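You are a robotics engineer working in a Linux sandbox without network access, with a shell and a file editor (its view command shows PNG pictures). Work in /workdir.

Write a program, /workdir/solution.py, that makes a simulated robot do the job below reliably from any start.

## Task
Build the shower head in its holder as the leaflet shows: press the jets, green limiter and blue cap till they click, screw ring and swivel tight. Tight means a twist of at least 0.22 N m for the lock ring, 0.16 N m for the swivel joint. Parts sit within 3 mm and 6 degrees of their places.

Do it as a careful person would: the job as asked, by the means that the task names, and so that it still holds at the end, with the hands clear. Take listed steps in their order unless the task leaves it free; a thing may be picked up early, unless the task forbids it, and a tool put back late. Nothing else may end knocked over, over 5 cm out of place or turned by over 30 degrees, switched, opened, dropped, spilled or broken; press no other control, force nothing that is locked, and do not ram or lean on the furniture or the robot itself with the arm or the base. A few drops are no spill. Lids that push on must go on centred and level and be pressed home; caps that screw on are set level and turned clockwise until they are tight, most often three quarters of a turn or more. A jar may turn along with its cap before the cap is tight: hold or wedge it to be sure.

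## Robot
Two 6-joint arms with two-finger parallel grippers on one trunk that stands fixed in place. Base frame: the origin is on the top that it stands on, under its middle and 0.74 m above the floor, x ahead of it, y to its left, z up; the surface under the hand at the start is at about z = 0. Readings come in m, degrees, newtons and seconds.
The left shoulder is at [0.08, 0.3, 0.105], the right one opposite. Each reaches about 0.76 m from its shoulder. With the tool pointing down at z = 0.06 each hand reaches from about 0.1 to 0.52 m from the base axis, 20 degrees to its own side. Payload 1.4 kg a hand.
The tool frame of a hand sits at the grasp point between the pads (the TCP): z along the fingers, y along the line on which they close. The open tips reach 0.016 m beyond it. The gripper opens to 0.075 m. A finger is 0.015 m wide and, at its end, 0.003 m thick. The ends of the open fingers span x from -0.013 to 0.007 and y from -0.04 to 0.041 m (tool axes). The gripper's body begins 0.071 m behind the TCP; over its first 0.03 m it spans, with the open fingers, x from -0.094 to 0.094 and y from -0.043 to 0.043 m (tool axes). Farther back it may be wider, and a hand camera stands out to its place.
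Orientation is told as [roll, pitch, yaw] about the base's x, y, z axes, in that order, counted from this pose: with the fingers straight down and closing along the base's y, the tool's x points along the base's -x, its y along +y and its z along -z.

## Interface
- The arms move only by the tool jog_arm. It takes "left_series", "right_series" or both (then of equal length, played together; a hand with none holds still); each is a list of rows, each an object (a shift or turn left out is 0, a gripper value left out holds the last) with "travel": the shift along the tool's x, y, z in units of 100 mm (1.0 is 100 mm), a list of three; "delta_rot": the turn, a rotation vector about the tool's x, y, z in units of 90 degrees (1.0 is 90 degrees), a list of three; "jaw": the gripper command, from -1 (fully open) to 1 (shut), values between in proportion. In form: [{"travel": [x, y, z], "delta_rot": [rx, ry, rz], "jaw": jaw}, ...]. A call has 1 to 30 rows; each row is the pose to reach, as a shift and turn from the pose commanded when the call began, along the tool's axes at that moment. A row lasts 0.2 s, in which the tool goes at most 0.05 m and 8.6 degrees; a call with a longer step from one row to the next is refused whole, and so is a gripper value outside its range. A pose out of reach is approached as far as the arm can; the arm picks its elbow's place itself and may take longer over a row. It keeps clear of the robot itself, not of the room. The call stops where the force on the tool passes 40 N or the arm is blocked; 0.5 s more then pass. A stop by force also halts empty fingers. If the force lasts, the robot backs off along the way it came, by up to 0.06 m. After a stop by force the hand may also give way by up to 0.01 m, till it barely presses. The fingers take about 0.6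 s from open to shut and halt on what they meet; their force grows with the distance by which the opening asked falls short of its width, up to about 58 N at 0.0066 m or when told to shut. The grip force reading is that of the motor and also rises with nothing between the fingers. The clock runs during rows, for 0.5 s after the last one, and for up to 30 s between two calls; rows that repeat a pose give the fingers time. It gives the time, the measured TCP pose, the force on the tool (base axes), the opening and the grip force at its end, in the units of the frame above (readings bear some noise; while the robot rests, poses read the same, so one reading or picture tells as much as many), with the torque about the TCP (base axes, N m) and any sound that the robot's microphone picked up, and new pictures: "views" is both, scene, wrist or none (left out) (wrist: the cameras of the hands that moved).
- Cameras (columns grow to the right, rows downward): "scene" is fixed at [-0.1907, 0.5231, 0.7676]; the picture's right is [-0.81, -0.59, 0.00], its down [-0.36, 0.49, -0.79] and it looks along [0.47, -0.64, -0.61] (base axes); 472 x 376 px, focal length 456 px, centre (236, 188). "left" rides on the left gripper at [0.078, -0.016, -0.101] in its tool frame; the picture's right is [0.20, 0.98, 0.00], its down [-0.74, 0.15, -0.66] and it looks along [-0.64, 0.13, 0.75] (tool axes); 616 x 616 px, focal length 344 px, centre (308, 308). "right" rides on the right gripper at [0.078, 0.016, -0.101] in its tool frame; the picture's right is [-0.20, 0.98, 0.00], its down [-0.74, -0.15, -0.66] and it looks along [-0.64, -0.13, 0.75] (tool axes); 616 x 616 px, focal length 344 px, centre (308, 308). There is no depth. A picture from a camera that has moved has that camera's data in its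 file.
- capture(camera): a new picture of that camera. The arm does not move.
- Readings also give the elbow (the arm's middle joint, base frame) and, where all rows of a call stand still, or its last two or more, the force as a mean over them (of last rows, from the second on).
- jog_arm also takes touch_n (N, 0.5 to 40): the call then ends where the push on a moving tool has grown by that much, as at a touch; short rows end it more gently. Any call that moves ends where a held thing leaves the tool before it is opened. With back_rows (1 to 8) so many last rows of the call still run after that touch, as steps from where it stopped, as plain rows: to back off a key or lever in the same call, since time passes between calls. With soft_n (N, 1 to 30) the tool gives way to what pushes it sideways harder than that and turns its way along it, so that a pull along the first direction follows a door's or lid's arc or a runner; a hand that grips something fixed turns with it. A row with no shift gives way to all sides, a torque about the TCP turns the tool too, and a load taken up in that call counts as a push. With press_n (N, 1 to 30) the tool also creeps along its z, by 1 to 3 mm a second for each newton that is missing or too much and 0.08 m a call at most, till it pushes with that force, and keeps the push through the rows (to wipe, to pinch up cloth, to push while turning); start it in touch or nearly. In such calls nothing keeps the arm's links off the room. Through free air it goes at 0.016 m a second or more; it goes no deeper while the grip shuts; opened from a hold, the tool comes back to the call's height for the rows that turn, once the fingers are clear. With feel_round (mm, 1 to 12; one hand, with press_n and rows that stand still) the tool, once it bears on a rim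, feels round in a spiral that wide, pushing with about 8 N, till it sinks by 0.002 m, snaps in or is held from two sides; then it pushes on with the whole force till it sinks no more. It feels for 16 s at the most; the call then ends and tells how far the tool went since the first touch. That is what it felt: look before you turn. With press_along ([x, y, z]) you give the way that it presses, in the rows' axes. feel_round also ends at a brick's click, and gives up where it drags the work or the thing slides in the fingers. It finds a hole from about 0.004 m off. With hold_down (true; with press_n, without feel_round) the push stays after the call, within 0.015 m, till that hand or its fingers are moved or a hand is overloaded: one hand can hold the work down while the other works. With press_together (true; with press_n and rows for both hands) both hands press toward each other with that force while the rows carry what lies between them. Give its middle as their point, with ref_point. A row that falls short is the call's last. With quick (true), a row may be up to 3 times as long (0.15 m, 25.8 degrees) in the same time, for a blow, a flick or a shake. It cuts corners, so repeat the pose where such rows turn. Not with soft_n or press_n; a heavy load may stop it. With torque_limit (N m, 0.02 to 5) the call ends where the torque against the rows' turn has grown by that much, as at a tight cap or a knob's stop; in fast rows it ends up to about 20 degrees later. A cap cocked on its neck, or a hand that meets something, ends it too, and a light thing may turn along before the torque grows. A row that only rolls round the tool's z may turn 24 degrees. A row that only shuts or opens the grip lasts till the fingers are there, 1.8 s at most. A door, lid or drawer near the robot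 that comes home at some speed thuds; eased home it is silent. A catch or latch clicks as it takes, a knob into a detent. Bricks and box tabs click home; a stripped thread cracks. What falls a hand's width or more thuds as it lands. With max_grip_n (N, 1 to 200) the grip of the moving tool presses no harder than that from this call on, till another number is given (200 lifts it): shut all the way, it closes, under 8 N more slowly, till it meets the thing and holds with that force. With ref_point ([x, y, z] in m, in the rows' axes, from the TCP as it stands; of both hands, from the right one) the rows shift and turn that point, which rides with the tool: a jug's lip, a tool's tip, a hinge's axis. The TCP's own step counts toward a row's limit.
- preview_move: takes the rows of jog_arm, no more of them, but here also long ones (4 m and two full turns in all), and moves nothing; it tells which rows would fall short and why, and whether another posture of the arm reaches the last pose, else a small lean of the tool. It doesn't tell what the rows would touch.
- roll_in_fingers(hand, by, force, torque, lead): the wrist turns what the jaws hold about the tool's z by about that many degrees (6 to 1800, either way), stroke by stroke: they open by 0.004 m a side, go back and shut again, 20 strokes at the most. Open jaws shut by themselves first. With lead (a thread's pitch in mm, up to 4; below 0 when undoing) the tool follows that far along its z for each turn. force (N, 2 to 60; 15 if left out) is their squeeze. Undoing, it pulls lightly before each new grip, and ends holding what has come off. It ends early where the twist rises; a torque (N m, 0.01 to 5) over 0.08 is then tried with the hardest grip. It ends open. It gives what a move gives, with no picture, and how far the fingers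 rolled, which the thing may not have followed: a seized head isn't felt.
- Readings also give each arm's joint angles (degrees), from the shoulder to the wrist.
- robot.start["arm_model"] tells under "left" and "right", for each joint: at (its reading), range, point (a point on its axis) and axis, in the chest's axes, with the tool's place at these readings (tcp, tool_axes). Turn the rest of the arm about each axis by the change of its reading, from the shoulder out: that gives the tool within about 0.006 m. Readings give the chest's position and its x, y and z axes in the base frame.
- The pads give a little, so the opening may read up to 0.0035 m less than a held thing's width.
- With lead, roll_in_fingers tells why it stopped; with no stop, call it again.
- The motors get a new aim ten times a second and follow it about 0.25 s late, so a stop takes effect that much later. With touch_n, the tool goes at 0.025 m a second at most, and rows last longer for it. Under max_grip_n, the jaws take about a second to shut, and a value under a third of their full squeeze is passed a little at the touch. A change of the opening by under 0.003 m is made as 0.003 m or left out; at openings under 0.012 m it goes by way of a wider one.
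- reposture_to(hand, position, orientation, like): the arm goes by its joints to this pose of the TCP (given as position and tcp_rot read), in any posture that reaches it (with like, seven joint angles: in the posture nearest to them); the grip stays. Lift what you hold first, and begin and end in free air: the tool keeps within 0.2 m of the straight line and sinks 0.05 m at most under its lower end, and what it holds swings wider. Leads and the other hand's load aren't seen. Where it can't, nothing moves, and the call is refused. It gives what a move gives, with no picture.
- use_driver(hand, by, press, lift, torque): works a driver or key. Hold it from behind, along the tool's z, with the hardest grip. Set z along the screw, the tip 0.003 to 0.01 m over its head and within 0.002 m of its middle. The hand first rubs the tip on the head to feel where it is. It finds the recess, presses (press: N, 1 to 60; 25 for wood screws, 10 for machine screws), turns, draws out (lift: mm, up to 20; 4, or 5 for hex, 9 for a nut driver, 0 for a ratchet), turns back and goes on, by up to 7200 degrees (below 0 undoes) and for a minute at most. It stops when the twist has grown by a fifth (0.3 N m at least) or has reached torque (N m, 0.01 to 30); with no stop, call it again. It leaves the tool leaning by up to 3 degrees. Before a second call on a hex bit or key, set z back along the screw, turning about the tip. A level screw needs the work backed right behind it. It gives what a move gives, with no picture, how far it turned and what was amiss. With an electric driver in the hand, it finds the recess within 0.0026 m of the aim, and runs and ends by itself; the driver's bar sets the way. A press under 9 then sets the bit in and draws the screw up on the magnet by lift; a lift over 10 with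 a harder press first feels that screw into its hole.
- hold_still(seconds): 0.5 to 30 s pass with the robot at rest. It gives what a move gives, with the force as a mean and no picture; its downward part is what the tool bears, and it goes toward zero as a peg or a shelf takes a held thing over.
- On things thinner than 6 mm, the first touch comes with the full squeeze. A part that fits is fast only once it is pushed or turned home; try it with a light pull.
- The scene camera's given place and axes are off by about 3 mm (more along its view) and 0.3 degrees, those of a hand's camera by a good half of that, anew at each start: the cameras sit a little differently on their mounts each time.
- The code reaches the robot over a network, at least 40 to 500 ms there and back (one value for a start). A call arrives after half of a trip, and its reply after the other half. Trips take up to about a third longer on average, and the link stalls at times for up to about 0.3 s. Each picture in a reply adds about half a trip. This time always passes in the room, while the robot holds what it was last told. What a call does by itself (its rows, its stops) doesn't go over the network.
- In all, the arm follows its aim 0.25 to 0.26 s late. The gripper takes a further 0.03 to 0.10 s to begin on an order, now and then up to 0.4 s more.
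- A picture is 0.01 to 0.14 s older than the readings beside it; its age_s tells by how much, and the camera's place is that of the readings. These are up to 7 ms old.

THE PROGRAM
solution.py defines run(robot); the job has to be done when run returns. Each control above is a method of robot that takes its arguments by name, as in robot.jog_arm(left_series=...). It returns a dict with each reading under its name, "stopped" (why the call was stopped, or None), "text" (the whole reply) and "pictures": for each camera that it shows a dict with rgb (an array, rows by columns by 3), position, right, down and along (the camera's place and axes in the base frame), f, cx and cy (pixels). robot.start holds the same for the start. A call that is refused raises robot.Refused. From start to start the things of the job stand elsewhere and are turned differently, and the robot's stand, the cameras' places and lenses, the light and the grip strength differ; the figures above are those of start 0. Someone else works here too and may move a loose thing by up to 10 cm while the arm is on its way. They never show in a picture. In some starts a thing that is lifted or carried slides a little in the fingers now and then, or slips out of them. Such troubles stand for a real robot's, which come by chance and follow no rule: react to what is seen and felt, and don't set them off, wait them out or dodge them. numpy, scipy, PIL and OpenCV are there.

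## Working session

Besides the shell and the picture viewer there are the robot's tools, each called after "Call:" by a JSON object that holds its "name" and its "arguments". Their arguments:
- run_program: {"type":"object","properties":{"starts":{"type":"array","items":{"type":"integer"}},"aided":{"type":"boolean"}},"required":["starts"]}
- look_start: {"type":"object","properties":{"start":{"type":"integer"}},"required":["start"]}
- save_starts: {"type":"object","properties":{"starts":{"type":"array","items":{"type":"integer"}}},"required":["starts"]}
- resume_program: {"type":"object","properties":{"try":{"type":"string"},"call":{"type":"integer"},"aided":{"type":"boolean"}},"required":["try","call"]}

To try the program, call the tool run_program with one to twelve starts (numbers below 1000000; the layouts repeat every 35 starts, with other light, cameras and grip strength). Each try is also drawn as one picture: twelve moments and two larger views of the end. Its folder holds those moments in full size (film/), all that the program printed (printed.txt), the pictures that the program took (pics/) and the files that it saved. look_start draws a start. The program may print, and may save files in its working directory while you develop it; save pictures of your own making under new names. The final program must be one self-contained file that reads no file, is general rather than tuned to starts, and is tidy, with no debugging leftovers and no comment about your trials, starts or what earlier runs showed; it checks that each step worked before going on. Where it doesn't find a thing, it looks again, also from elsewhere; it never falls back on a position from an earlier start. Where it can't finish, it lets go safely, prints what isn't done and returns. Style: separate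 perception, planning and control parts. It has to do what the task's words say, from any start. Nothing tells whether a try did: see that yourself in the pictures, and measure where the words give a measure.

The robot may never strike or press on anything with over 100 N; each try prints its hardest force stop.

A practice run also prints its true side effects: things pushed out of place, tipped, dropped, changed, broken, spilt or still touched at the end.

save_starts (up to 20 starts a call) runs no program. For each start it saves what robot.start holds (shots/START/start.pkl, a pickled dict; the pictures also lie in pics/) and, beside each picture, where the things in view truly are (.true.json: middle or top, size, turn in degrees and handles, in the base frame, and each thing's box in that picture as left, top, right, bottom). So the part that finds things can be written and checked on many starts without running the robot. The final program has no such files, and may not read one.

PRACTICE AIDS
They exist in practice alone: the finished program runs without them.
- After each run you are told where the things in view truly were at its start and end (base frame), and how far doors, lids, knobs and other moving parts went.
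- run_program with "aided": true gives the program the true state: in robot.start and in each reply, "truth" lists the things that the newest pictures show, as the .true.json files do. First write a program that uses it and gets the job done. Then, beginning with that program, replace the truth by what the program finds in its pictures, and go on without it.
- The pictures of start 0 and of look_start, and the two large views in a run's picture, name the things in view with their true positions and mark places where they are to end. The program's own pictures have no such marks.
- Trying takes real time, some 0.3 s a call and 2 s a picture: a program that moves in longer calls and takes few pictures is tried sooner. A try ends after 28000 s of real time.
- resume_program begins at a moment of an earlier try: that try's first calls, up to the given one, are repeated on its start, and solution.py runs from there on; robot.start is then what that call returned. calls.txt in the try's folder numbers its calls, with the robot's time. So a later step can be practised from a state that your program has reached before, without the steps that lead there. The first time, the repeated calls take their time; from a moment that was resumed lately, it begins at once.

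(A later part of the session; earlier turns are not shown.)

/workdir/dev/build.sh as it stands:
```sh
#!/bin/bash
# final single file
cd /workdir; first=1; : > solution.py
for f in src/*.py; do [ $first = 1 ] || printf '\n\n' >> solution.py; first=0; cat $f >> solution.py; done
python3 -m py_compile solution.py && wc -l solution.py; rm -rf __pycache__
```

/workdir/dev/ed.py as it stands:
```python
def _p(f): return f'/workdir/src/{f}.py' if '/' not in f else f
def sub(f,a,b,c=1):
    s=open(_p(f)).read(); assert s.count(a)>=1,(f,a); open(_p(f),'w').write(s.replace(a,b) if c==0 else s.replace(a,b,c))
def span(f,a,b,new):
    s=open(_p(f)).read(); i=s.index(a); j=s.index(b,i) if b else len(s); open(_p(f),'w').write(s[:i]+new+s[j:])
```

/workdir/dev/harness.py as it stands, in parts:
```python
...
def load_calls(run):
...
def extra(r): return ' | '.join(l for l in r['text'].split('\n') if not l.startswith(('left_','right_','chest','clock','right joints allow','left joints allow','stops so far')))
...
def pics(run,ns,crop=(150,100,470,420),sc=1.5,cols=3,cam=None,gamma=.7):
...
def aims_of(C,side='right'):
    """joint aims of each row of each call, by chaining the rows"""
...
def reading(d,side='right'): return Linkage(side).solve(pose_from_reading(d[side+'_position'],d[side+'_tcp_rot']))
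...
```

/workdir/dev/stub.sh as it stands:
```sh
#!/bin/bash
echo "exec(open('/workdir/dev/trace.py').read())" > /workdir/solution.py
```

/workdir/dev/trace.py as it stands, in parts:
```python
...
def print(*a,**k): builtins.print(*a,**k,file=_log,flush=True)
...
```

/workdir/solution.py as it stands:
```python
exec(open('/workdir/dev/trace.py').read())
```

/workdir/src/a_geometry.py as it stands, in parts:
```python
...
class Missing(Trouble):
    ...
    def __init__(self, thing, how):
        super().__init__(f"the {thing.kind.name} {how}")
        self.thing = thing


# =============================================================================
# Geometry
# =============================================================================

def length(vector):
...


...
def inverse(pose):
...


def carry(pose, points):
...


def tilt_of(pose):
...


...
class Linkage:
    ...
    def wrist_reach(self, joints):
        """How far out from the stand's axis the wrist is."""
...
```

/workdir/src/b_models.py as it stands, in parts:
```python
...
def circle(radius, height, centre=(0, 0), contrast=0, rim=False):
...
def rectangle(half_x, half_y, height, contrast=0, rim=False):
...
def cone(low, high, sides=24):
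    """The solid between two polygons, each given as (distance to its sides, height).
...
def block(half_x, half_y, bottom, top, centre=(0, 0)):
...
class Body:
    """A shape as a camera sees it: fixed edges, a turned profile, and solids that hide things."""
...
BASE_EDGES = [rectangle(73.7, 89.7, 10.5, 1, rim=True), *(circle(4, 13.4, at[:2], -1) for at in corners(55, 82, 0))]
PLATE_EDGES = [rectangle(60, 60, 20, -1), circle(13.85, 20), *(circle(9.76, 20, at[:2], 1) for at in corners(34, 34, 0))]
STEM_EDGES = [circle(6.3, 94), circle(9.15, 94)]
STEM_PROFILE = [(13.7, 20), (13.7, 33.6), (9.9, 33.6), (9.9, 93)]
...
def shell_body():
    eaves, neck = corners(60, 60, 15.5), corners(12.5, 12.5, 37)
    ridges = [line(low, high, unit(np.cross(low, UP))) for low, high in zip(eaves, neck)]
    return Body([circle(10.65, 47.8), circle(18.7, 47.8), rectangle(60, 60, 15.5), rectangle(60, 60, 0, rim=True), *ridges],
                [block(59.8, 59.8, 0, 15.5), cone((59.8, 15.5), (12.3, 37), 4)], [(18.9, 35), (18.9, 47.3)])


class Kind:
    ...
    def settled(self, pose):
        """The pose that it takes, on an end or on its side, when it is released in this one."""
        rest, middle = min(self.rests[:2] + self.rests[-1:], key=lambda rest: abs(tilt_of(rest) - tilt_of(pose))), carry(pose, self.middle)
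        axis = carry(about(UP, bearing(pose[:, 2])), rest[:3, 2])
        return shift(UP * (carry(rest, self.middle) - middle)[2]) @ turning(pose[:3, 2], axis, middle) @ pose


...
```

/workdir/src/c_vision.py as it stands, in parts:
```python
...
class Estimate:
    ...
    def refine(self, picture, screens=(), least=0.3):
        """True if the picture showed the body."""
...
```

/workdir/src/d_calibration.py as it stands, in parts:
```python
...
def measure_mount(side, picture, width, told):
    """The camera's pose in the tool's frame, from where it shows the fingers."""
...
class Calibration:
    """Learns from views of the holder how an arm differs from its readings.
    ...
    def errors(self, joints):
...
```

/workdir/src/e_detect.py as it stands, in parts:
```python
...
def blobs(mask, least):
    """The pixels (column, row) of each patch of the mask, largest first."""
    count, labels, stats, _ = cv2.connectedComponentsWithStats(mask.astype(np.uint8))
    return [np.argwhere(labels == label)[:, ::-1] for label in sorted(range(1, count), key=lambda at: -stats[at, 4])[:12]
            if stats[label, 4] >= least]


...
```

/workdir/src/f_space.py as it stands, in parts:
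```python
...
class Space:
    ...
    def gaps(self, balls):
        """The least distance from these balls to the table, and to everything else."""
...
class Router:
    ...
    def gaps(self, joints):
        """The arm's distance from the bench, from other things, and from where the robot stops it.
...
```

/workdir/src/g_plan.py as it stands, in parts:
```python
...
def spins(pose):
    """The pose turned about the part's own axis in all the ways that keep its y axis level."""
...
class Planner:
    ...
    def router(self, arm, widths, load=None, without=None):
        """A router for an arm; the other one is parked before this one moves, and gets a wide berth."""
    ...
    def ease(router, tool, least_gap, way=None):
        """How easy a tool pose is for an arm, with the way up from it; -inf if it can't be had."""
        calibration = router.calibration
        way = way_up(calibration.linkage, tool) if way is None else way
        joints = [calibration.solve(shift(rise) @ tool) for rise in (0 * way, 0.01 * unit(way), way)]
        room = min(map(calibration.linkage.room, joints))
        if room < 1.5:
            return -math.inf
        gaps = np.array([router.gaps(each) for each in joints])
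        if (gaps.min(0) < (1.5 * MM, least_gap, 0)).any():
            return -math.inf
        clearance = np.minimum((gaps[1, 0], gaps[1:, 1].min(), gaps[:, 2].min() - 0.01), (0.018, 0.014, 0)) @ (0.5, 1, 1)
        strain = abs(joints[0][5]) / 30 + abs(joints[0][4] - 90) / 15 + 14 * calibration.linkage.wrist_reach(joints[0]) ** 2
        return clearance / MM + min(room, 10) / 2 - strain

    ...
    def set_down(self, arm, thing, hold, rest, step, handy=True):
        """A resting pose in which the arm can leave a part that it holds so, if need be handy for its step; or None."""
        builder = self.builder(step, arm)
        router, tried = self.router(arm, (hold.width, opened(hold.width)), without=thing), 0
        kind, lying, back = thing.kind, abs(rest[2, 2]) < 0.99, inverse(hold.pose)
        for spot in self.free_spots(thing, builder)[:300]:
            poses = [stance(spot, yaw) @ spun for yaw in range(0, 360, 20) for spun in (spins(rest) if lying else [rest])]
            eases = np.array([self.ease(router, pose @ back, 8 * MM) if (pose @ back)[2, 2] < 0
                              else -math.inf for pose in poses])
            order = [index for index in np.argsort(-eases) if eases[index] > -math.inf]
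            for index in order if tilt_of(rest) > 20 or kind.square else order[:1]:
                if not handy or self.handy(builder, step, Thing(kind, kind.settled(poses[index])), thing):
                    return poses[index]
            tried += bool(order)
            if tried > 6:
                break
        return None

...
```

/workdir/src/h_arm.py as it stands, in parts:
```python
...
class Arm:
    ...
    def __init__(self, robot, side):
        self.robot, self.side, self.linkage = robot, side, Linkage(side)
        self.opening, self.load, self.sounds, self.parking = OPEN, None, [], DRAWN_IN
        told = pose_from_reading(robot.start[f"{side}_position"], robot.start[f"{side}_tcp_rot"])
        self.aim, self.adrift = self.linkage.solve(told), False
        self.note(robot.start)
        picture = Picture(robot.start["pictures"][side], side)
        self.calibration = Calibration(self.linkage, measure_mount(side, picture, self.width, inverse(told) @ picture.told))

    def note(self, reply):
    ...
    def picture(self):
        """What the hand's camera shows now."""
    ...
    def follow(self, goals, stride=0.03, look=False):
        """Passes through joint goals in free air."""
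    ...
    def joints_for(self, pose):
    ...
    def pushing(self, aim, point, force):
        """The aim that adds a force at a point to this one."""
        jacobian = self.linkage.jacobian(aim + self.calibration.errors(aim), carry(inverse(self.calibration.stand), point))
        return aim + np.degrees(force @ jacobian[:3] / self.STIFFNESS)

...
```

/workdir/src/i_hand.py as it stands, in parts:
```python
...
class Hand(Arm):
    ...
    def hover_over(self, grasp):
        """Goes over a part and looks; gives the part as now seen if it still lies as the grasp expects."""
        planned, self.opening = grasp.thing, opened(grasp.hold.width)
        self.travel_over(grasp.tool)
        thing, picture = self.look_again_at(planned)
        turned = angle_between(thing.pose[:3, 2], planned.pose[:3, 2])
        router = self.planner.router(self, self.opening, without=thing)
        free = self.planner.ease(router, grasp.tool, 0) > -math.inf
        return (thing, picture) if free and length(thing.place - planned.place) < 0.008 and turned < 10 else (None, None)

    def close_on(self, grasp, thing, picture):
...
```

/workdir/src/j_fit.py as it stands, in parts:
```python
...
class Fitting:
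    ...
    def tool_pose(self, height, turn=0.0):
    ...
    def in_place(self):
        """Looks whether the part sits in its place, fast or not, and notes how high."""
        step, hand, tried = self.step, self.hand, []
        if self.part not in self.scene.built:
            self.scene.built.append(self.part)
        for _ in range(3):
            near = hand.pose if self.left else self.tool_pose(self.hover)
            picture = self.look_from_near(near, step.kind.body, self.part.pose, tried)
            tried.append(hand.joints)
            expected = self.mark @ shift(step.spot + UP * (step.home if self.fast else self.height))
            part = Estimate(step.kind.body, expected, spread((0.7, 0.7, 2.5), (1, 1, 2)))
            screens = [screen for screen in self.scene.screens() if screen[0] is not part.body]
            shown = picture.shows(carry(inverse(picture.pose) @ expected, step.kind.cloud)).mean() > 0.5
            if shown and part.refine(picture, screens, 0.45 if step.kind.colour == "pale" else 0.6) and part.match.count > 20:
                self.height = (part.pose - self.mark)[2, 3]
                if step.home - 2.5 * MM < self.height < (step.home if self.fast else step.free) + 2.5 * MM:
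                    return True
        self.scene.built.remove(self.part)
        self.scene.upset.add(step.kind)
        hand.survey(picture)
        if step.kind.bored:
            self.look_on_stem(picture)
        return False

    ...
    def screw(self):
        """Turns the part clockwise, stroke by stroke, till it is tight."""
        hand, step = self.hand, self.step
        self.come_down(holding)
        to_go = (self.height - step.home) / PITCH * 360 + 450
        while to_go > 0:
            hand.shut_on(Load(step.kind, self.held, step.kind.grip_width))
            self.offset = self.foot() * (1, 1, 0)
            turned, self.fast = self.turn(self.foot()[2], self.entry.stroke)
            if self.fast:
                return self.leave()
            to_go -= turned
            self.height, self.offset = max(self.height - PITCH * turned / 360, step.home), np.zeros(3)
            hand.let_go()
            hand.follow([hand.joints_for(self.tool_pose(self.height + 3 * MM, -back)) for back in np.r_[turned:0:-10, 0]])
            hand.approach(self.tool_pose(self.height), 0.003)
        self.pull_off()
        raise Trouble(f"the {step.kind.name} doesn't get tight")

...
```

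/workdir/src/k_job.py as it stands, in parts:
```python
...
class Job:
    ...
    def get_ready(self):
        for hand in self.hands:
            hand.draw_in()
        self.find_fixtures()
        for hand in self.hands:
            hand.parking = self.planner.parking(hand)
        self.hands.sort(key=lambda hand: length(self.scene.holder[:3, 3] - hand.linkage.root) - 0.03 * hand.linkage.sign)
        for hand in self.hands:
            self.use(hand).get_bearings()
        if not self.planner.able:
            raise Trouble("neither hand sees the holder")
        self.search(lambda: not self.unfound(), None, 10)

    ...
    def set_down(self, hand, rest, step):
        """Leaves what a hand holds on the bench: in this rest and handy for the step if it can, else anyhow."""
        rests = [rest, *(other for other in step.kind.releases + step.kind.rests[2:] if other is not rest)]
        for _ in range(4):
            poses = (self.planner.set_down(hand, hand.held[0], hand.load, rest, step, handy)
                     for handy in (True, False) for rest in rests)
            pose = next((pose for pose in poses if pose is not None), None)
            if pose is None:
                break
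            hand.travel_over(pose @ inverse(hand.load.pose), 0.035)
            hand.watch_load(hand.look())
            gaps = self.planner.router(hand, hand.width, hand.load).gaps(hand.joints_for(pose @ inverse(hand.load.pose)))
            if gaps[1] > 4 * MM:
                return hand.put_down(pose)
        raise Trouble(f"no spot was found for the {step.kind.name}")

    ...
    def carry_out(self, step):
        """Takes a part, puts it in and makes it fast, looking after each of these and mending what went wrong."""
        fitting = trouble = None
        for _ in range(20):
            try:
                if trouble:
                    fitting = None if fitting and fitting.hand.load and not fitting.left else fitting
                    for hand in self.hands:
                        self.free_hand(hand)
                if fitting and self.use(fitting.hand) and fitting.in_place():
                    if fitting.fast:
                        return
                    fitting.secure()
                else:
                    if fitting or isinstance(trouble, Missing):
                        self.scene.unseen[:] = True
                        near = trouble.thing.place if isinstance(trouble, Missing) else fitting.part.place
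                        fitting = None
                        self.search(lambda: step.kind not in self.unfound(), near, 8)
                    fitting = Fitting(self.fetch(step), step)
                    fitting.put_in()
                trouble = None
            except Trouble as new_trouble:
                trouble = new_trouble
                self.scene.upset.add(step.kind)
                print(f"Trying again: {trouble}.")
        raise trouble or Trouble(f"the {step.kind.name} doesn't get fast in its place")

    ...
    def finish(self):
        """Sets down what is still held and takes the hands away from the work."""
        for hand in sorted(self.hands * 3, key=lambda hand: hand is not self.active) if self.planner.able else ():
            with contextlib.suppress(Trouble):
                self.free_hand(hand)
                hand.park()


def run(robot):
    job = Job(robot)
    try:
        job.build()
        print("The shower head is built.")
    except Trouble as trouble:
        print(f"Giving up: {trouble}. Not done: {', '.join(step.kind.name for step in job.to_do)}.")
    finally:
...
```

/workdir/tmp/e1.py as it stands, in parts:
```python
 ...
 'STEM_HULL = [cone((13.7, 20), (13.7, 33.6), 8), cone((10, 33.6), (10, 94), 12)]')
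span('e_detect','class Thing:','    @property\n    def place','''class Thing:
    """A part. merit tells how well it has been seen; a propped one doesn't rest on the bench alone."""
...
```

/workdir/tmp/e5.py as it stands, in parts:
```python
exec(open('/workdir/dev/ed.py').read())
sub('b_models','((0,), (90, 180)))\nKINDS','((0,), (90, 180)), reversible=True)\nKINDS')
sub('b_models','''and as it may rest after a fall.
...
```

```bash
cd /workdir; export OMP_NUM_THREADS=1; cat > tmp/e.py <<'E'
exec(open('/workdir/dev/ed.py').read())
sub('b_models','''circle(13.85, 20), *(circle(9.76''','''circle(13.85, 20),
               *(circle(9.76''')
sub('b_models','''    return Body([circle(10.65, 47.8), circle(18.7, 47.8), rectangle(60, 60, 15.5), rectangle(60, 60, 0, rim=True), *ridges],
                [block(59.8, 59.8, 0, 15.5), cone((59.8, 15.5), (12.3, 37), 4)], [(18.9, 35), (18.9, 47.3)])
''','''    rims = [circle(10.65, 47.8), circle(18.7, 47.8), rectangle(60, 60, 15.5), rectangle(60, 60, 0, rim=True)]
    solids = [block(59.8, 59.8, 0, 15.5), cone((59.8, 15.5), (12.3, 37), 4)]
    return Body(rims + ridges, solids, [(18.9, 35), (18.9, 47.3)])
''')
sub('b_models','''        rest, middle = min(self.rests[:2] + self.rests[-1:], key=lambda rest: abs(tilt_of(rest) - tilt_of(pose))), carry(pose, self.middle)
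        axis = carry''','''        rest = min(self.rests[:2] + self.rests[-1:], key=lambda rest: abs(tilt_of(rest) - tilt_of(pose)))
        middle, axis = carry(pose, self.middle), carry''')
sub('e_detect','''    return [np.argwhere(labels == label)[:, ::-1] for label in sorted(range(1, count), key=lambda at: -stats[at, 4])[:12]
            if stats[label, 4] >= least]
''','''    areas = stats[:, cv2.CC_STAT_AREA]
    largest = sorted(range(1, count), key=lambda label: -areas[label])[:12]
    return [np.argwhere(labels == label)[:, ::-1] for label in largest if areas[label] >= least]
''')
sub('g_plan','''        clearance = np.minimum((gaps[1, 0], gaps[1:, 1].min(), gaps[:, 2].min() - 0.01), (0.018, 0.014, 0)) @ (0.5, 1, 1)
        strain = abs(joints[0][5]) / 30 + abs(joints[0][4] - 90) / 15 + 14 * calibration.linkage.wrist_reach(joints[0]) ** 2
''','''        clearance = min(gaps[1, 0], 0.018) / 2 + min(gaps[1:, 1].min(), 0.014) + min(gaps[:, 2].min() - 0.01, 0)
        reach = calibration.linkage.wrist_reach(joints[0])
        strain = abs(joints[0][5]) / 30 + abs(joints[0][4] - 90) / 15 + 14 * reach ** 2
''')
sub('g_plan','''        kind, lying, back = thing.kind, abs(rest[2, 2]) < 0.99, inverse(hold.pose)
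''','''        kind, back, rolls = thing.kind, inverse(hold.pose), spins(rest) if abs(rest[2, 2]) < 0.99 else [rest]
''')
sub('g_plan','''@ spun for yaw in range(0, 360, 20) for spun in (spins(rest) if lying else [rest])]''','''@ rolled for yaw in range(0, 360, 20) for rolled in rolls]''')
sub('h_arm','''        self.calibration = Calibration(self.linkage, measure_mount(side, picture, self.width, inverse(told) @ picture.told))
''','''        mount = measure_mount(side, picture, self.width, inverse(told) @ picture.told)
        self.calibration = Calibration(self.linkage, mount)
''')
sub('h_arm','''        jacobian = self.linkage.jacobian(aim + self.calibration.errors(aim), carry(inverse(self.calibration.stand), point))
''','''        point = carry(inverse(self.calibration.stand), point)
        jacobian = self.linkage.jacobian(aim + self.calibration.errors(aim), point)
''')
sub('i_hand','''        return (thing, picture) if free and length(thing.place - planned.place) < 0.008 and turned < 10 else (None, None)
''','''        unmoved = length(thing.place - planned.place) < 0.008 and turned < 10
        return (thing, picture) if free and unmoved else (None, None)
''')
sub('j_fit','''        step, hand, tried = self.step, self.hand, []
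''','''        step, hand, tried = self.step, self.hand, []
        least = 0.45 if step.kind.colour == "pale" else 0.6
''')
sub('j_fit','''part.refine(picture, screens, 0.45 if step.kind.colour == "pale" else 0.6)''','''part.refine(picture, screens, least)''')
sub('j_fit','''            hand.follow([hand.joints_for(self.tool_pose(self.height + 3 * MM, -back)) for back in np.r_[turned:0:-10, 0]])
''','''            way_back = [self.tool_pose(self.height + 3 * MM, -turn) for turn in np.r_[turned:0:-10, 0]]
            hand.follow([hand.joints_for(pose) for pose in way_back])
''')
sub('k_job','''        self.hands.sort(key=lambda hand: length(self.scene.holder[:3, 3] - hand.linkage.root) - 0.03 * hand.linkage.sign)
''','''        middle = self.scene.holder[:3, 3]
        self.hands.sort(key=lambda hand: length(middle - hand.linkage.root) - 0.03 * hand.linkage.sign)
''')
sub('k_job','''            gaps = self.planner.router(hand, hand.width, hand.load).gaps(hand.joints_for(pose @ inverse(hand.load.pose)))
            if gaps[1] > 4 * MM:
''','''            router = self.planner.router(hand, hand.width, hand.load)
            if router.gaps(hand.joints_for(pose @ inverse(hand.load.pose)))[1] > 4 * MM:
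''')
sub('a_geometry','''        self.thing = thing

''','''        self.thing = thing


# A fit or a plan that breaks down numerically is handled like any other step that didn't work out.
MISHAPS = (Trouble, ValueError, ArithmeticError, cv2.error)

''')
sub('k_job','except Trouble as new_trouble','except MISHAPS as new_trouble')
sub('k_job','contextlib.suppress(Trouble)','contextlib.suppress(*MISHAPS)')
sub('k_job','except Trouble as trouble','except MISHAPS as trouble')
E
python3 tmp/e.py; awk 'length>120{print FILENAME":"FNR}' src/*.py; dev/build.sh; python3 -c "
import solution as s; print(s.KINDS[0].name)"; rm -rf __pycache__; mkdir -p old/v12; cp src/*.py old/v12; dev/stub.sh
```

```text
2587 solution.py
jet
```

Call:
{"name": "run_program", "arguments": {"starts": [70,71,72,73,74,75,76,77,78,79,80,81], "aided": true}}

```text
start 70: the program ran to its end; ended at 989 s after 422 calls; force stops 0; side effects: none; picture: runs/054_start70/film.png
truly, at the start (base frame, m): water spreader middle [0.205, 0.003, 0.007], turned -6.0 degrees; back shell middle [0.333, -0.458, 0.024], turned -99.0 degrees; grit filter middle [0.276, -0.101, 0.011], turned -126.0 degrees; jet insert middle [0.138, -0.223, 0.01], turned -20.0 degrees; jet insert middle [0.398, 0.168, 0.01], turned -61.0 degrees; jet insert middle [0.158, -0.088, 0.01], turned 179.0 degrees; jet insert middle [0.18, -0.166, 0.01], turned 125.0 degrees; lock ring middle [0.462, -0.468, 0.006], turned -149.0 degrees; flow limiter middle [0.236, -0.438, 0.008], turned 113.0 degrees; swivel joint middle [0.17, -0.501, 0.016], turned -4.0 degrees; dust cap middle [0.377, -0.01, 0.009], turned 96.0 degrees; shower face plate middle [0.31, -0.258, 0.053], turned -90.0 degrees; leaflet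 middle [0.578, -0.191, 0.133], turned -94.0 degrees
truly, at the end (base frame, m): water spreader middle [0.309, -0.258, 0.041], turned -60.0 degrees; back shell middle [0.309, -0.259, 0.044], turned -91.0 degrees; grit filter middle [0.31, -0.258, 0.137], turned -164.0 degrees; jet insert middle [0.343, -0.293, 0.023], turned 155.0 degrees; lock ring middle [0.31, -0.258, 0.074], turned -69.0 degrees; swivel joint middle [0.31, -0.258, 0.111], turned -116.0 degrees; dust cap middle [0.31, -0.258, 0.142], turned 59.0 degrees

start 71: the program ran to its end; ended at 1120 s after 424 calls; force stops 0; side effects: none; picture: runs/054_start71/film.png
truly, at the start (base frame, m): water spreader middle [0.408, 0.056, 0.007], turned -57.0 degrees; back shell middle [0.445, -0.277, 0.024], turned 91.0 degrees; grit filter middle [0.386, 0.318, 0.011], turned 23.0 degrees; jet insert middle [0.565, 0.233, 0.01], turned 103.0 degrees; jet insert middle [0.476, -0.106, 0.01], turned -128.0 degrees; jet insert middle [0.278, 0.178, 0.01], turned 101.0 degrees; lock ring middle [0.327, -0.332, 0.006], turned -41.0 degrees; flow limiter middle [0.493, -0.386, 0.008], turned 14.0 degrees; swivel joint middle [0.235, -0.236, 0.016], turned -48.0 degrees; dust cap middle [0.31, 0.079, 0.009], turned 54.0 degrees; shower face plate middle [0.36, -0.108, 0.053], turned -90.0 degrees; leaflet middle [0.637, -0.086, 0.133], turned -86.0 degrees
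truly, at the end (base frame, m): back shell middle [0.36, -0.109, 0.044], turned 90.0 degrees; grit filter middle [0.36, -0.109, 0.137], turned -28.0 degrees; lock ring middle [0.36, -0.108, 0.074], turned 47.0 degrees; swivel joint middle [0.36, -0.108, 0.111], turned 106.0 degrees; dust cap middle [0.36, -0.108, 0.142], turned 19.0 degrees

start 72: the program ran to its end; ended at 1022 s after 428 calls; force stops 0; side effects: none; picture: runs/054_start72/film.png
truly, at the start (base frame, m): water spreader middle [0.357, -0.038, 0.007], turned -156.0 degrees; back shell middle [0.265, -0.424, 0.024], turned -91.0 degrees; grit filter middle [0.177, -0.175, 0.011], turned -91.0 degrees; jet insert middle [0.41, 0.159, 0.01], turned -34.0 degrees; jet insert middle [0.249, 0.055, 0.01], turned 94.0 degrees; jet insert middle [0.143, -0.239, 0.01], turned 173.0 degrees; jet insert middle [0.317, 0.063, 0.01], turned -159.0 degrees; flow limiter middle [0.398, -0.549, 0.008], turned -100.0 degrees; swivel joint middle [0.144, -0.477, 0.016], turned -178.0 degrees; dust cap middle [0.234, -0.02, 0.009], turned 103.0 degrees; shower face plate middle [0.31, -0.208, 0.053], turned -90.0 degrees; leaflet middle [0.599, -0.227, 0.133], turned -91.0 degrees
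truly, at the end (base frame, m): water spreader middle [0.31, -0.208, 0.041], turned -176.0 degrees; back shell middle [0.31, -0.209, 0.044], turned 0.0 degrees; grit filter middle [0.31, -0.208, 0.137], turned -91.0 degrees; jet insert middle [0.343, -0.243, 0.023], turned -167.0 degrees; jet insert middle [0.275, -0.242, 0.023], turned -62.0 degrees; lock ring middle [0.31, -0.208, 0.074], turned -116.0 degrees; swivel joint middle [0.31, -0.208, 0.111], turned -31.0 degrees; dust cap middle [0.31, -0.208, 0.142], turned 59.0 degrees

start 73: the program ran to its end; ended at 1583 s after 479 calls; force stops 0; side effects: none; picture: runs/054_start73/film.png
truly, at the start (base frame, m): water spreader middle [0.411, 0.146, 0.007], turned -79.0 degrees; back shell middle [0.41, -0.331, 0.024], turned -108.0 degrees; grit filter middle [0.478, -0.132, 0.011], turned -86.0 degrees; jet insert middle [0.355, 0.258, 0.01], turned -164.0 degrees; jet insert middle [0.213, 0.064, 0.01], turned -4.0 degrees; jet insert middle [0.22, 0.169, 0.01], turned -46.0 degrees; jet insert middle [0.268, 0.045, 0.01], turned -104.0 degrees; lock ring middle [0.154, -0.348, 0.006], turned 66.0 degrees; flow limiter middle [0.24, -0.136, 0.008], turned 118.0 degrees; swivel joint middle [0.379, -0.467, 0.016], turned 53.0 degrees; dust cap middle [0.35, 0.049, 0.009], turned -33.0 degrees; shower face plate middle [0.36, -0.108, 0.053], turned -90.0 degrees; leaflet middle [0.64, -0.061, 0.133], turned -85.0 degrees
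truly, at the end (base frame, m): water spreader middle [0.411, 0.146, 0.007], turned -79.0 degrees; back shell middle [0.41, -0.331, 0.024], turned -108.0 degrees; grit filter middle [0.478, -0.132, 0.011], turned -86.0 degrees; jet insert middle [0.325, -0.074, 0.023], turned 159.0 degrees; jet insert middle [0.393, -0.074, 0.023], turned -46.0 degrees; jet insert middle [0.325, -0.142, 0.023], turned 170.0 degrees; jet insert middle [0.022, 0.058, 0.013], turned 89.0 degrees; lock ring middle [0.154, -0.348, 0.006], turned 66.0 degrees; flow limiter middle [0.24, -0.136, 0.008], turned 118.0 degrees; swivel joint middle [0.379, -0.467, 0.016], turned 53.0 degrees; dust cap middle [0.35, 0.049, 0.009], turned -33.0 degrees

start 74: the program ran to its end; ended at 1217 s after 478 calls; force stops 0; side effects: none; picture: runs/054_start74/film.png
truly, at the start (base frame, m): water spreader middle [0.411, 0.074, 0.007], turned 126.0 degrees; back shell middle [0.457, -0.364, 0.024], turned -93.0 degrees; grit filter middle [0.468, 0.199, 0.011], turned -50.0 degrees; jet insert middle [0.224, -0.067, 0.01], turned 88.0 degrees; jet insert middle [0.396, 0.252, 0.01], turned -147.0 degrees; jet insert middle [0.295, 0.015, 0.01], turned -66.0 degrees; jet insert middle [0.236, 0.247, 0.01], turned -9.0 degrees; lock ring middle [0.18, -0.347, 0.006], turned 173.0 degrees; swivel joint middle [0.345, -0.261, 0.016], turned -119.0 degrees; dust cap middle [0.373, 0.185, 0.009], turned -99.0 degrees; shower face plate middle [0.36, -0.108, 0.053], turned -90.0 degrees; leaflet middle [0.637, -0.131, 0.133], turned -91.0 degrees
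truly, at the end (base frame, m): back shell middle [0.359, -0.108, 0.044], turned -91.0 degrees; grit filter middle [0.36, -0.109, 0.137], turned -88.0 degrees; lock ring middle [0.36, -0.108, 0.074], turned -147.0 degrees; swivel joint middle [0.36, -0.108, 0.111], turned -23.0 degrees; dust cap middle [0.36, -0.108, 0.142], turned -164.0 degrees

start 75: the program ran to its end; ended at 1008 s after 442 calls; force stops 0; side effects: none; picture: runs/054_start75/film.png
truly, at the start (base frame, m): water spreader middle [0.402, 0.125, 0.007], turned -66.0 degrees; back shell middle [0.366, -0.365, 0.024], turned -7.0 degrees; grit filter middle [0.355, 0.036, 0.011], turned -170.0 degrees; jet insert middle [0.426, 0.213, 0.01], turned -58.0 degrees; jet insert middle [0.243, -0.053, 0.01], turned 82.0 degrees; jet insert middle [0.23, -0.216, 0.01], turned -68.0 degrees; jet insert middle [0.498, 0.258, 0.01], turned 105.0 degrees; lock ring middle [0.168, -0.419, 0.006], turned -1.0 degrees; flow limiter middle [0.261, -0.314, 0.008], turned 156.0 degrees; swivel joint middle [0.203, -0.311, 0.016], turned 36.0 degrees; dust cap middle [0.199, -0.115, 0.009], turned -22.0 degrees; shower face plate middle [0.36, -0.108, 0.053], turned -90.0 degrees; leaflet middle [0.646, -0.124, 0.133], turned -87.0 degrees
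truly, at the end (base frame, m): water spreader middle [0.36, -0.108, 0.041], turned -163.0 degrees; back shell middle [0.36, -0.109, 0.044], turned -1.0 degrees; jet insert middle [0.326, -0.074, 0.023], turned 123.0 degrees; jet insert middle [0.394, -0.075, 0.023], turned -50.0 degrees; swivel joint middle [0.36, -0.108, 0.111], turned -108.0 degrees; dust cap middle [0.36, -0.108, 0.142], turned -39.0 degrees

start 76: the program ran to its end; ended at 1159 s after 495 calls; force stops 0; side effects: none; picture: runs/054_start76/film.png
truly, at the start (base frame, m): water spreader middle [0.319, 0.165, 0.007], turned 153.0 degrees; back shell middle [0.432, -0.339, 0.024], turned -97.0 degrees; grit filter middle [0.401, 0.081, 0.011], turned -84.0 degrees; jet insert middle [0.21, 0.133, 0.01], turned -22.0 degrees; jet insert middle [0.513, 0.093, 0.01], turned -75.0 degrees; jet insert middle [0.427, 0.252, 0.01], turned 0.0 degrees; lock ring middle [0.166, -0.074, 0.006], turned 104.0 degrees; swivel joint middle [0.176, -0.216, 0.016], turned -104.0 degrees; dust cap middle [0.243, 0.268, 0.009], turned -65.0 degrees; shower face plate middle [0.36, -0.108, 0.053], turned -90.0 degrees; leaflet middle [0.633, -0.192, 0.133], turned -86.0 degrees
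truly, at the end (base frame, m): back shell middle [0.359, -0.108, 0.044], turned -91.0 degrees; grit filter middle [0.36, -0.108, 0.137], turned -101.0 degrees; lock ring middle [0.36, -0.108, 0.074], turned 121.0 degrees; swivel joint middle [0.36, -0.108, 0.111], turned -83.0 degrees; dust cap middle [0.36, -0.108, 0.142], turned -163.0 degrees

start 77: the program ran to its end; ended at 1058 s after 454 calls; force stops 0; side effects: none; picture: runs/054_start77/film.png
truly, at the start (base frame, m): water spreader middle [0.397, 0.203, 0.007], turned -4.0 degrees; back shell middle [0.514, -0.26, 0.024], turned 8.0 degrees; grit filter middle [0.486, 0.322, 0.011], turned -23.0 degrees; jet insert middle [0.442, 0.122, 0.01], turned 147.0 degrees; jet insert middle [0.077, 0.121, 0.01], turned -126.0 degrees; jet insert middle [0.227, -0.052, 0.01], turned -26.0 degrees; jet insert middle [0.136, -0.001, 0.01], turned 34.0 degrees; lock ring middle [0.246, 0.014, 0.006], turned -176.0 degrees; swivel joint middle [0.251, -0.167, 0.016], turned -61.0 degrees; dust cap middle [0.227, 0.342, 0.009], turned 96.0 degrees; shower face plate middle [0.36, -0.008, 0.053], turned -90.0 degrees; leaflet middle [0.632, 0.069, 0.133], turned -85.0 degrees
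truly, at the end (base frame, m): back shell middle [0.359, -0.008, 0.044], turned 89.0 degrees; lock ring middle [0.36, -0.008, 0.074], turned -115.0 degrees; swivel joint middle [0.36, -0.008, 0.111], turned -98.0 degrees; dust cap middle [0.36, -0.008, 0.142], turned -2.0 degrees

start 78: the program ran to its end; ended at 983 s after 429 calls; force stops 0; side effects: none; picture: runs/054_start78/film.png
truly, at the start (base frame, m): water spreader middle [0.328, 0.21, 0.007], turned 39.0 degrees; back shell middle [0.148, 0.117, 0.024], turned -140.0 degrees; grit filter middle [0.379, -0.078, 0.011], turned 126.0 degrees; jet insert middle [0.487, 0.323, 0.01], turned 51.0 degrees; jet insert middle [0.435, 0.18, 0.01], turned 107.0 degrees; jet insert middle [0.355, 0.353, 0.01], turned -73.0 degrees; jet insert middle [0.496, 0.252, 0.01], turned 4.0 degrees; lock ring middle [0.449, -0.02, 0.006], turned -59.0 degrees; flow limiter middle [0.102, -0.113, 0.008], turned -21.0 degrees; swivel joint middle [0.231, -0.208, 0.016], turned 148.0 degrees; dust cap middle [0.569, 0.153, 0.009], turned 77.0 degrees; leaflet middle [0.513, -0.172, 0.133], turned -131.0 degrees; shower face plate middle [0.319, 0.022, 0.053], turned -135.0 degrees
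truly, at the end (base frame, m): back shell middle [0.319, 0.023, 0.044], turned -136.0 degrees; lock ring middle [0.319, 0.022, 0.074], turned -9.0 degrees; swivel joint middle [0.319, 0.022, 0.111], turned -149.0 degrees; dust cap middle [0.319, 0.022, 0.142], turned 45.0 degrees

start 79: the program ran to its end; ended at 1006 s after 432 calls; force stops 0; side effects: none; picture: runs/054_start79/film.png
truly, at the start (base frame, m): water spreader middle [0.181, 0.064, 0.007], turned -19.0 degrees; back shell middle [0.324, -0.237, 0.024], turned -90.0 degrees; grit filter middle [0.421, -0.04, 0.011], turned 95.0 degrees; jet insert middle [0.186, -0.095, 0.01], turned 75.0 degrees; jet insert middle [0.453, 0.188, 0.01], turned 153.0 degrees; jet insert middle [0.381, 0.287, 0.01], turned -89.0 degrees; jet insert middle [0.42, -0.167, 0.01], turned -15.0 degrees; lock ring middle [0.388, 0.143, 0.006], turned -130.0 degrees; flow limiter middle [0.222, -0.2, 0.008], turned 119.0 degrees; swivel joint middle [0.366, -0.385, 0.016], turned 111.0 degrees; dust cap middle [0.285, 0.129, 0.009], turned 116.0 degrees; leaflet middle [0.574, -0.127, 0.133], turned -92.0 degrees; shower face plate middle [0.31, -0.058, 0.053], turned -90.0 degrees
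truly, at the end (base frame, m): back shell middle [0.31, -0.059, 0.044], turned -91.0 degrees; grit filter middle [0.309, -0.059, 0.137], turned 88.0 degrees; lock ring middle [0.31, -0.058, 0.074], turned -128.0 degrees; flow limiter middle [0.31, -0.058, 0.096], turned 146.0 degrees; swivel joint middle [0.31, -0.058, 0.111], turned -75.0 degrees; dust cap middle [0.31, -0.058, 0.142], turned 106.0 degrees

start 80: the program ran to its end; ended at 1373 s after 559 calls; force stops 0; side effects: none; picture: runs/054_start80/film.png
truly, at the start (base frame, m): water spreader middle [0.465, 0.154, 0.007], turned -179.0 degrees; back shell middle [0.398, -0.368, 0.024], turned -6.0 degrees; jet insert middle [0.398, 0.002, 0.01], turned -121.0 degrees; jet insert middle [0.21, -0.106, 0.01], turned 97.0 degrees; jet insert middle [0.491, -0.146, 0.01], turned 71.0 degrees; jet insert middle [0.206, -0.19, 0.01], turned 86.0 degrees; lock ring middle [0.218, -0.339, 0.006], turned 159.0 degrees; swivel joint middle [0.37, -0.499, 0.016], turned 140.0 degrees; dust cap middle [0.231, 0.075, 0.009], turned 110.0 degrees; shower face plate middle [0.36, -0.208, 0.053], turned -90.0 degrees; leaflet middle [0.644, -0.271, 0.133], turned -90.0 degrees
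truly, at the end (base frame, m): water spreader middle [0.363, -0.214, 0.047], turned 53.0 degrees; back shell middle [0.069, -0.608, 0.024], turned -100.0 degrees; jet insert middle [0.336, -0.176, 0.026], turned 131.0 degrees; jet insert middle [0.403, -0.187, 0.03], turned 39.0 degrees; lock ring middle [0.218, -0.339, 0.006], turned 159.0 degrees; swivel joint middle [0.37, -0.499, 0.016], turned 140.0 degrees; dust cap middle [0.231, 0.075, 0.009], turned 110.0 degrees

start 81: the program ran to its end; ended at 1900 s after 955 calls; force stops 0; side effects: none; picture: runs/054_start81/film.png
truly, at the start (base frame, m): water spreader middle [0.355, 0.159, 0.007], turned 37.0 degrees; back shell middle [0.787, 0.077, 0.024], turned 178.0 degrees; grit filter middle [0.391, -0.205, 0.011], turned 167.0 degrees; jet insert middle [0.416, -0.096, 0.01], turned -144.0 degrees; jet insert middle [0.262, -0.192, 0.01], turned 178.0 degrees; jet insert middle [0.691, 0.003, 0.01], turned 170.0 degrees; jet insert middle [0.468, -0.115, 0.01], turned 158.0 degrees; lock ring middle [0.733, -0.116, 0.006], turned 129.0 degrees; flow limiter middle [0.438, 0.012, 0.008], turned 116.0 degrees; swivel joint middle [0.531, 0.134, 0.016], turned 136.0 degrees; dust cap middle [0.359, -0.028, 0.009], turned -134.0 degrees; leaflet middle [0.644, 0.287, 0.133], turned -3.0 degrees; shower face plate middle [0.558, 0.01, 0.053], turned 0.0 degrees
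truly, at the end (base frame, m): back shell middle [0.558, 0.01, 0.044], turned 179.0 degrees; lock ring middle [0.558, 0.01, 0.074], turned 160.0 degrees; swivel joint middle [0.558, 0.01, 0.111], turned -91.0 degrees; dust cap middle [0.558, 0.01, 0.142], turned -146.0 degrees
```

```bash
cd /workdir; for s in 70 71 72 74 75 76 77 78 79 81; do echo "== $s: $(grep -E "Trying|Giving|Traceback|Error|cpu|!!" runs/054_start$s/log.txt | cut -c1-110 | sed 's/Trying again: //' | tr -s ' ' | tr '\n' ';')"; done; echo; grep -v "sight_mark" runs/054_start73/log.txt | tail -n +22 | cut -c1-200 | head -50
```

```text
== 70: cpu 97;
== 71:  #269 !! stopped in row 5 (right hand): the held thing left the tool; the commanded pose is now the measu;the swivel slipped out of the fingers.;cpu 113;
== 72: cpu 117;
== 74:  #160 !! stopped in row 8 (right hand): the held thing left the tool; the commanded pose is now the measu;the lock ring slipped out of the fingers.; #170 !! stopped in row 7 (right hand): the held thing left the tool; the commanded pose is now the measu;the lock ring slipped out of the fingers.; #312 !! stopped in row 5 (right hand): the held thing left the tool; the commanded pose is now the measu;the swivel slipped out of the fingers.;the swivel has been moved.;cpu 131;
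== 75: cpu 108;
== 76: cpu 114;
== 77: the filter doesn't go in.;cpu 100;
== 78: the filter isn't where it was seen.;cpu 105;
== 79:  #264 !! stopped in row 8 (right hand): the held thing left the tool; the commanded pose is now the measu;the swivel slipped out of the fingers.; #286 !! stopped in row 5 (right hand): the held thing left the tool; the commanded pose is now the measu;the swivel slipped out of the fingers.;cpu 101;
== 81: cpu 150;

Trying again: the jet slipped out of the fingers.
#57 in_place jet False fast False h 1.0 q0.91/40 shown 1.00 T(-42 26 27)/29 [4s]
#57 search True jet(-4 365 9)18 jet(-139 280 9)32 jet(-34 35 27)53P
#57 plan jet (-34 35 27)P T(-42 26 27)/29 tilt0 26 by left tilt 72 w 22 ease 21.6 relay to 104 [186s]
#67 close_on (18.7 -0.0 20.7) ax(-53.0 0.0) q0.53/63 w 0.0203
#68   load (17.8 -0.6 20.9) ax(-55.2 1.7) d(-0.9 -0.6 0.1) 7.1deg q0.65/59 0.94 w 0.0203
#69   load (17.8 -0.7 20.9) ax(-55.2 1.9) d(0.0 -0.1 0.0) 0.3deg q0.98/66 0.98 w 0.0203
#73 put_down (-209 47 15) now jet(-206 54 13)38/104 T(-212 43 13)/104
#73 plan jet (-4 365 9) T(-14 357 10)/0 tilt0 0 by left tilt 30 w 22 ease 44.4 direct [5s]
#83 close_on (9.2 -0.0 28.4) ax(-27.7 0.0) q0.89/87 w 0.0203
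#84   load (8.9 -0.1 28.5) ax(-27.6 -0.1) d(-0.3 -0.1 0.1) 0.1deg q0.97/54 0.97 w 0.0203
#85   load (9.1 -0.2 28.2) ax(-27.2 -0.1) d(0.1 -0.0 -0.4) 0.5deg q0.79/54 0.82 w 0.0203
#86   load (9.1 -0.2 28.1) ax(-27.0 -0.1) d(0.0 -0.0 -0.1) 0.2deg q0.82/55 0.83 w 0.0203
#86 line_up yaw 2 stroke 0 ease 24.6
#91 enter (-2.3 -1.8 -0.9) (-1.3 0.5 -0.6) (-0.5 -1.5 -1.3) (0.7 0.2 -5.4)
#95 push True F [0.1, -0.9, 16.9] (-2.2 1.5 -3.4)
#99 in_place jet True fast True h 0.3 q0.86/50 shown 1.00 T(-43 25 23)/0
#99 plan jet (-139 280 9) T(-149 267 10)/0 tilt0 0 by left tilt -10 w 22 ease 41.1 direct
#105 close_on (-4.4 0.0 28.6) ax(10.3 -0.0) q0.91/61 w 0.0203
#106   load (-4.4 -0.1 28.7) ax(10.3 -0.0) d(-0.1 -0.1 0.1) 0.0deg q0.96/29 0.96 w 0.0203
#107   load (-4.4 -0.1 28.8) ax(10.4 -0.1) d(0.0 -0.0 0.1) 0.0deg q0.77/31 0.81 w 0.0203
#108   load (-4.4 -0.1 28.8) ax(10.3 -0.1) d(-0.0 -0.0 0.0) 0.0deg q0.77/31 0.80 w 0.0203
#108 line_up yaw -128 stroke 0 ease 16.6
#112 enter (-5.4 1.7 -0.1) (-4.0 0.0 -0.1) (1.0 0.6 -5.5)
#115 push True F [1.0, 0.9, 13.3] (-3.0 1.5 -3.4)
#119 in_place jet True fast True h 0.6 q0.71/63 shown 1.00 T(-42 -43 23)/0
#119 plan jet (-206 54 13) T(-212 43 13)/104 tilt0 104 by right tilt 108 w 27 ease 25.2 relay to 104 [4s]
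#127 close_on (7.2 -0.0 10.9) ax(-54.5 0.0) q0.85/73 w 0.0254
#128   load (6.7 0.0 11.1) ax(-54.4 -0.0) d(-0.5 0.0 0.2) 0.2deg q0.93/42 0.93 w 0.0254
#129   load (6.7 -0.0 11.1) ax(-54.3 0.1) d(0.0 -0.0 -0.0) 0.2deg q0.92/42 0.95 w 0.0254
#134 put_down (-210 80 15) now jet(-200 83 13)43/104 T(-208 73 13)/104
#134 plan jet (-200 83 13) T(-208 73 13)/104 tilt0 104 by right tilt 72 w 22 ease 16.9 relay to 16
#142 close_on (18.4 -0.0 19.6) ax(-54.5 0.0) q0.90/86 w 0.0203
#143   load (18.5 -0.2 18.9) ax(-54.7 0.5) d(0.1 -0.2 -0.7) 0.7deg q0.94/62 0.94 w 0.0203
#144   load (18.6 -0.2 18.7) ax(-54.7 0.6) d(0.1 0.0 -0.2) 0.2deg q0.94/62 0.94 w 0.0203
#148 put_down (-209 83 15) now jet(-199 82 13)37/104 T(-206 73 13)/104
#148 plan jet (-199 82 13) T(-206 73 13)/104 tilt0 104 by right tilt 72 w 22 ease 19.2 relay to 16
#154 close_on (19.3 0.0 19.3) ax(-54.6 -0.0) q0.90/86 w 0.0203
#155   load (19.2 0.2 18.7) ax(-54.7 -0.9) d(-0.2 0.2 -0.7) 1.0deg q0.93/64 0.93 w 0.0203
#156   load (19.3 0.2 18.4) ax(-54.8 -1.0) d(0.2 -0.0 -0.3) 0.2deg q0.92/64 0.93 w 0.0203
#160 put_down (-209 83 15) now jet(-200 79 13)38/104 T(-208 70 13)/104
#160 plan jet (-200 79 13) T(-208 70 13)/104 tilt0 104 by right tilt 72 w 22 ease 20.9 relay to 16
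#166 close_on (18.4 0.0 19.1) ax(-54.6 -0.0) q0.90/86 w 0.0203
#167   load (17.8 -0.1 18.1) ax(-54.7 -0.1) d(-0.6 -0.1 -1.0) 0.5deg q0.93/58 0.93 w 0.0203
#168   load (17.8 -0.0 18.0) ax(-54.8 -0.2) d(0.1 0.1 -0.2) 0.3deg q0.93/59 0.93 w 0.0203
#172 put_down (-209 83 15) now jet(-201 75 13)37/104 T(-208 66 13)/104
#172 plan jet (-201 75 13) T(-208 66 13)/104 tilt0 104 by right tilt 72 w 22 ease 21.1 relay to 16
#178 close_on (18.7 -0.0 19.5) ax(-54.5 0.0) q0.89/85 w 0.0203
#179   load (18.8 -0.3 18.9) ax(-54.6 0.7) d(0.1 -0.3 -0.6) 0.8deg q0.94/61 0.94 w 0.0203
#180   load (18.9 -0.2 18.7) ax(-54.7 0.8) d(0.1 0.0 -0.2) 0.2deg q0.94/62 0.94 w 0.0203
```

```bash
cd /workdir; grep -A45 "in_place spreader" runs/054_start80/log.txt | cut -c1-200 | head -70
```

```text
#137 in_place spreader True fast True h 0.5 q0.73/169 shown 1.00 T(-6 -4 41)/0
#137 plan shell (38 -158 24) T(33 -163 24)/0 tilt0 0 by right tilt 10 w 38 ease 44.0 direct
#142 close_on (7.1 0.0 54.6) ax(-10.1 -0.0) q0.51/258 w 0.0343
#143   load (6.8 0.5 54.4) ax(-9.9 -0.5) d(-0.3 0.5 -0.2) 0.5deg q0.17/235 0.15 w 0.0343
#144   load (8.4 0.2 54.5) ax(-12.2 -0.1) d(1.7 -0.3 0.0) 2.3deg q0.67/243 0.68 w 0.0343
#144 sight_mark holder q0.56/43 guide q0.00/0 mark (0.1 -0.1 0.0) plate (0.1 -0.1) -0.3
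#145   load (8.5 0.2 54.4) ax(-12.3 0.1) d(0.1 -0.1 -0.0) 0.3deg q0.68/242 0.68 w 0.0343
#145 line_up yaw 72 stroke 0 ease 19.9
#147 enter (-2.3 -65.7 6.1)
Trying again: the shell doesn't go in.
      #150 !! stopped in row 20 (right hand): the held thing left the tool; the commanded pose is now the measured one
Trying again: the shell slipped out of the fingers.
#152 search True she(-203 -389 25)53
#152 plan shell (-203 -389 25) T(-209 -392 24)/0 tilt0 0 by right tilt 10 w 38 ease 45.1 direct
#157 close_on (7.3 0.0 55.4) ax(-9.8 -0.0) q0.48/260 w 0.0343
#158   load (6.6 0.0 55.7) ax(-9.5 -0.2) d(-0.7 0.0 0.3) 0.4deg q0.19/234 0.19 w 0.0343
#159   load (7.1 0.4 59.3) ax(-9.4 -0.1) d(0.5 0.4 3.6) 0.1deg q0.68/240 0.68 w 0.0339
#159 sight_mark holder q0.47/45 guide q0.00/0 mark (0.1 -0.1 0.0) plate (0.1 -0.1) -0.3
#160   load (7.0 0.4 59.5) ax(-9.3 -0.1) d(-0.1 0.0 0.2) 0.0deg q0.69/241 0.68 w 0.0339
#160 line_up yaw 162 stroke 0 ease 18.7
#162 enter (-1.3 0.1 -7.6)
Trying again: the shell sticks on its way down.
#170   load (7.2 0.2 59.9) ax(-9.2 -0.3) d(0.2 -0.3 0.4) 0.2deg q0.58/242 0.58 w 0.0339
#174 put_down (-290 -400 0) now she(-290 -400 26)100/0 T(-295 -403 24)/0
#174 plan shell (-290 -400 26) T(-295 -403 24)/0 tilt0 0 by right tilt 10 w 38 ease 45.3 direct
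#180 close_on (7.4 -0.0 54.2) ax(-10.0 0.0) q0.51/248 w 0.036
#181   load (7.1 -0.1 53.7) ax(-10.0 0.1) d(-0.3 -0.1 -0.5) 0.1deg q0.56/231 0.56 w 0.036
#182   load (7.1 0.4 53.7) ax(-10.1 -0.3) d(0.0 0.5 -0.0) 0.4deg q0.25/237 0.22 w 0.0347
#182 sight_mark holder q0.48/72 guide q0.00/0 mark (0.1 -0.1 0.0) plate (0.1 -0.1) -0.3
#183   load (7.1 0.4 53.7) ax(-10.1 -0.3) d(-0.0 0.0 -0.0) 0.0deg q0.70/238 0.69 w 0.0347
#183 line_up yaw 162 stroke 0 ease 20.2
#185 enter (0.0 -1.7 -7.6)
Trying again: the shell sticks on its way down.
#193   load (7.6 0.4 53.9) ax(-10.4 -0.7) d(0.5 -0.1 0.2) 0.5deg q0.56/238 0.56 w 0.0347
#197 put_down (-290 -400 0) now she(-290 -402 26)102/0 T(-295 -405 24)/0
#197 plan shell (-290 -402 26) T(-295 -405 24)/0 tilt0 0 by right tilt 10 w 38 ease 45.3 direct
#203 close_on (7.8 0.0 54.1) ax(-10.1 -0.0) q0.50/249 w 0.036
#204   load (7.4 0.0 53.7) ax(-10.0 -0.1) d(-0.5 0.0 -0.4) 0.1deg q0.58/231 0.58 w 0.036
#205   load (7.5 0.0 53.6) ax(-10.1 0.3) d(0.1 0.0 -0.1) 0.3deg q0.70/232 0.70 w 0.036
#205 sight_mark holder q0.49/74 guide q0.00/0 mark (0.1 -0.1 0.0) plate (0.1 -0.1) -0.3
#206   load (7.5 0.0 53.6) ax(-10.2 0.4) d(0.0 0.0 0.0) 0.1deg q0.69/232 0.68 w 0.036
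#206 line_up yaw 162 stroke 0 ease 20.1
#208 enter (0.7 -1.6 -7.2)
Trying again: the shell sticks on its way down.
#216   load (8.3 -0.2 53.3) ax(-9.5 0.2) d(0.8 -0.2 -0.3) 0.7deg q0.18/238 0.16 w 0.0347
#220 put_down (-290 -400 0) now she(-289 -400 26)94/0 T(-295 -403 24)/0
```

```bash
cd /workdir; export OMP_NUM_THREADS=1; cat > tmp/t.py <<'E'
exec(open('/workdir/dev/harness.py').read())
C=load_calls('054_start80'); A=aims_of(C)
for n in range(141,152):
    name,kw,d=C[n]; q=reading(d)
    print(n,name,len(kw.get('right_series',[])),d['right_position'],d['right_tcp_rot'],'F',d['right_contact_force'],'w',d['right_width'],extra(d)[:90]); print('    q',q,'aim',A.get(n,[None])[-1])
    for t in d.get('truth',[]) if d['pictures'] else []:
        if t['name'] in('back shell','shower face plate','water spreader'): print('      ',t['name'],t['centre'],t['yaw'],t.get('tilt'))
pics('054_start80',[142,143,144,145,151,152],crop=None,sc=.7)
E
python3 tmp/t.py
```

```text
Traceback (most recent call last):
  File "/workdir/tmp/t.py", line 4, in <module>
    name,kw,d=C[n]; q=reading(d)
                      ~~~~~~~^^^
  File "<string>", line 38, in reading
KeyError: 'right_position'
```

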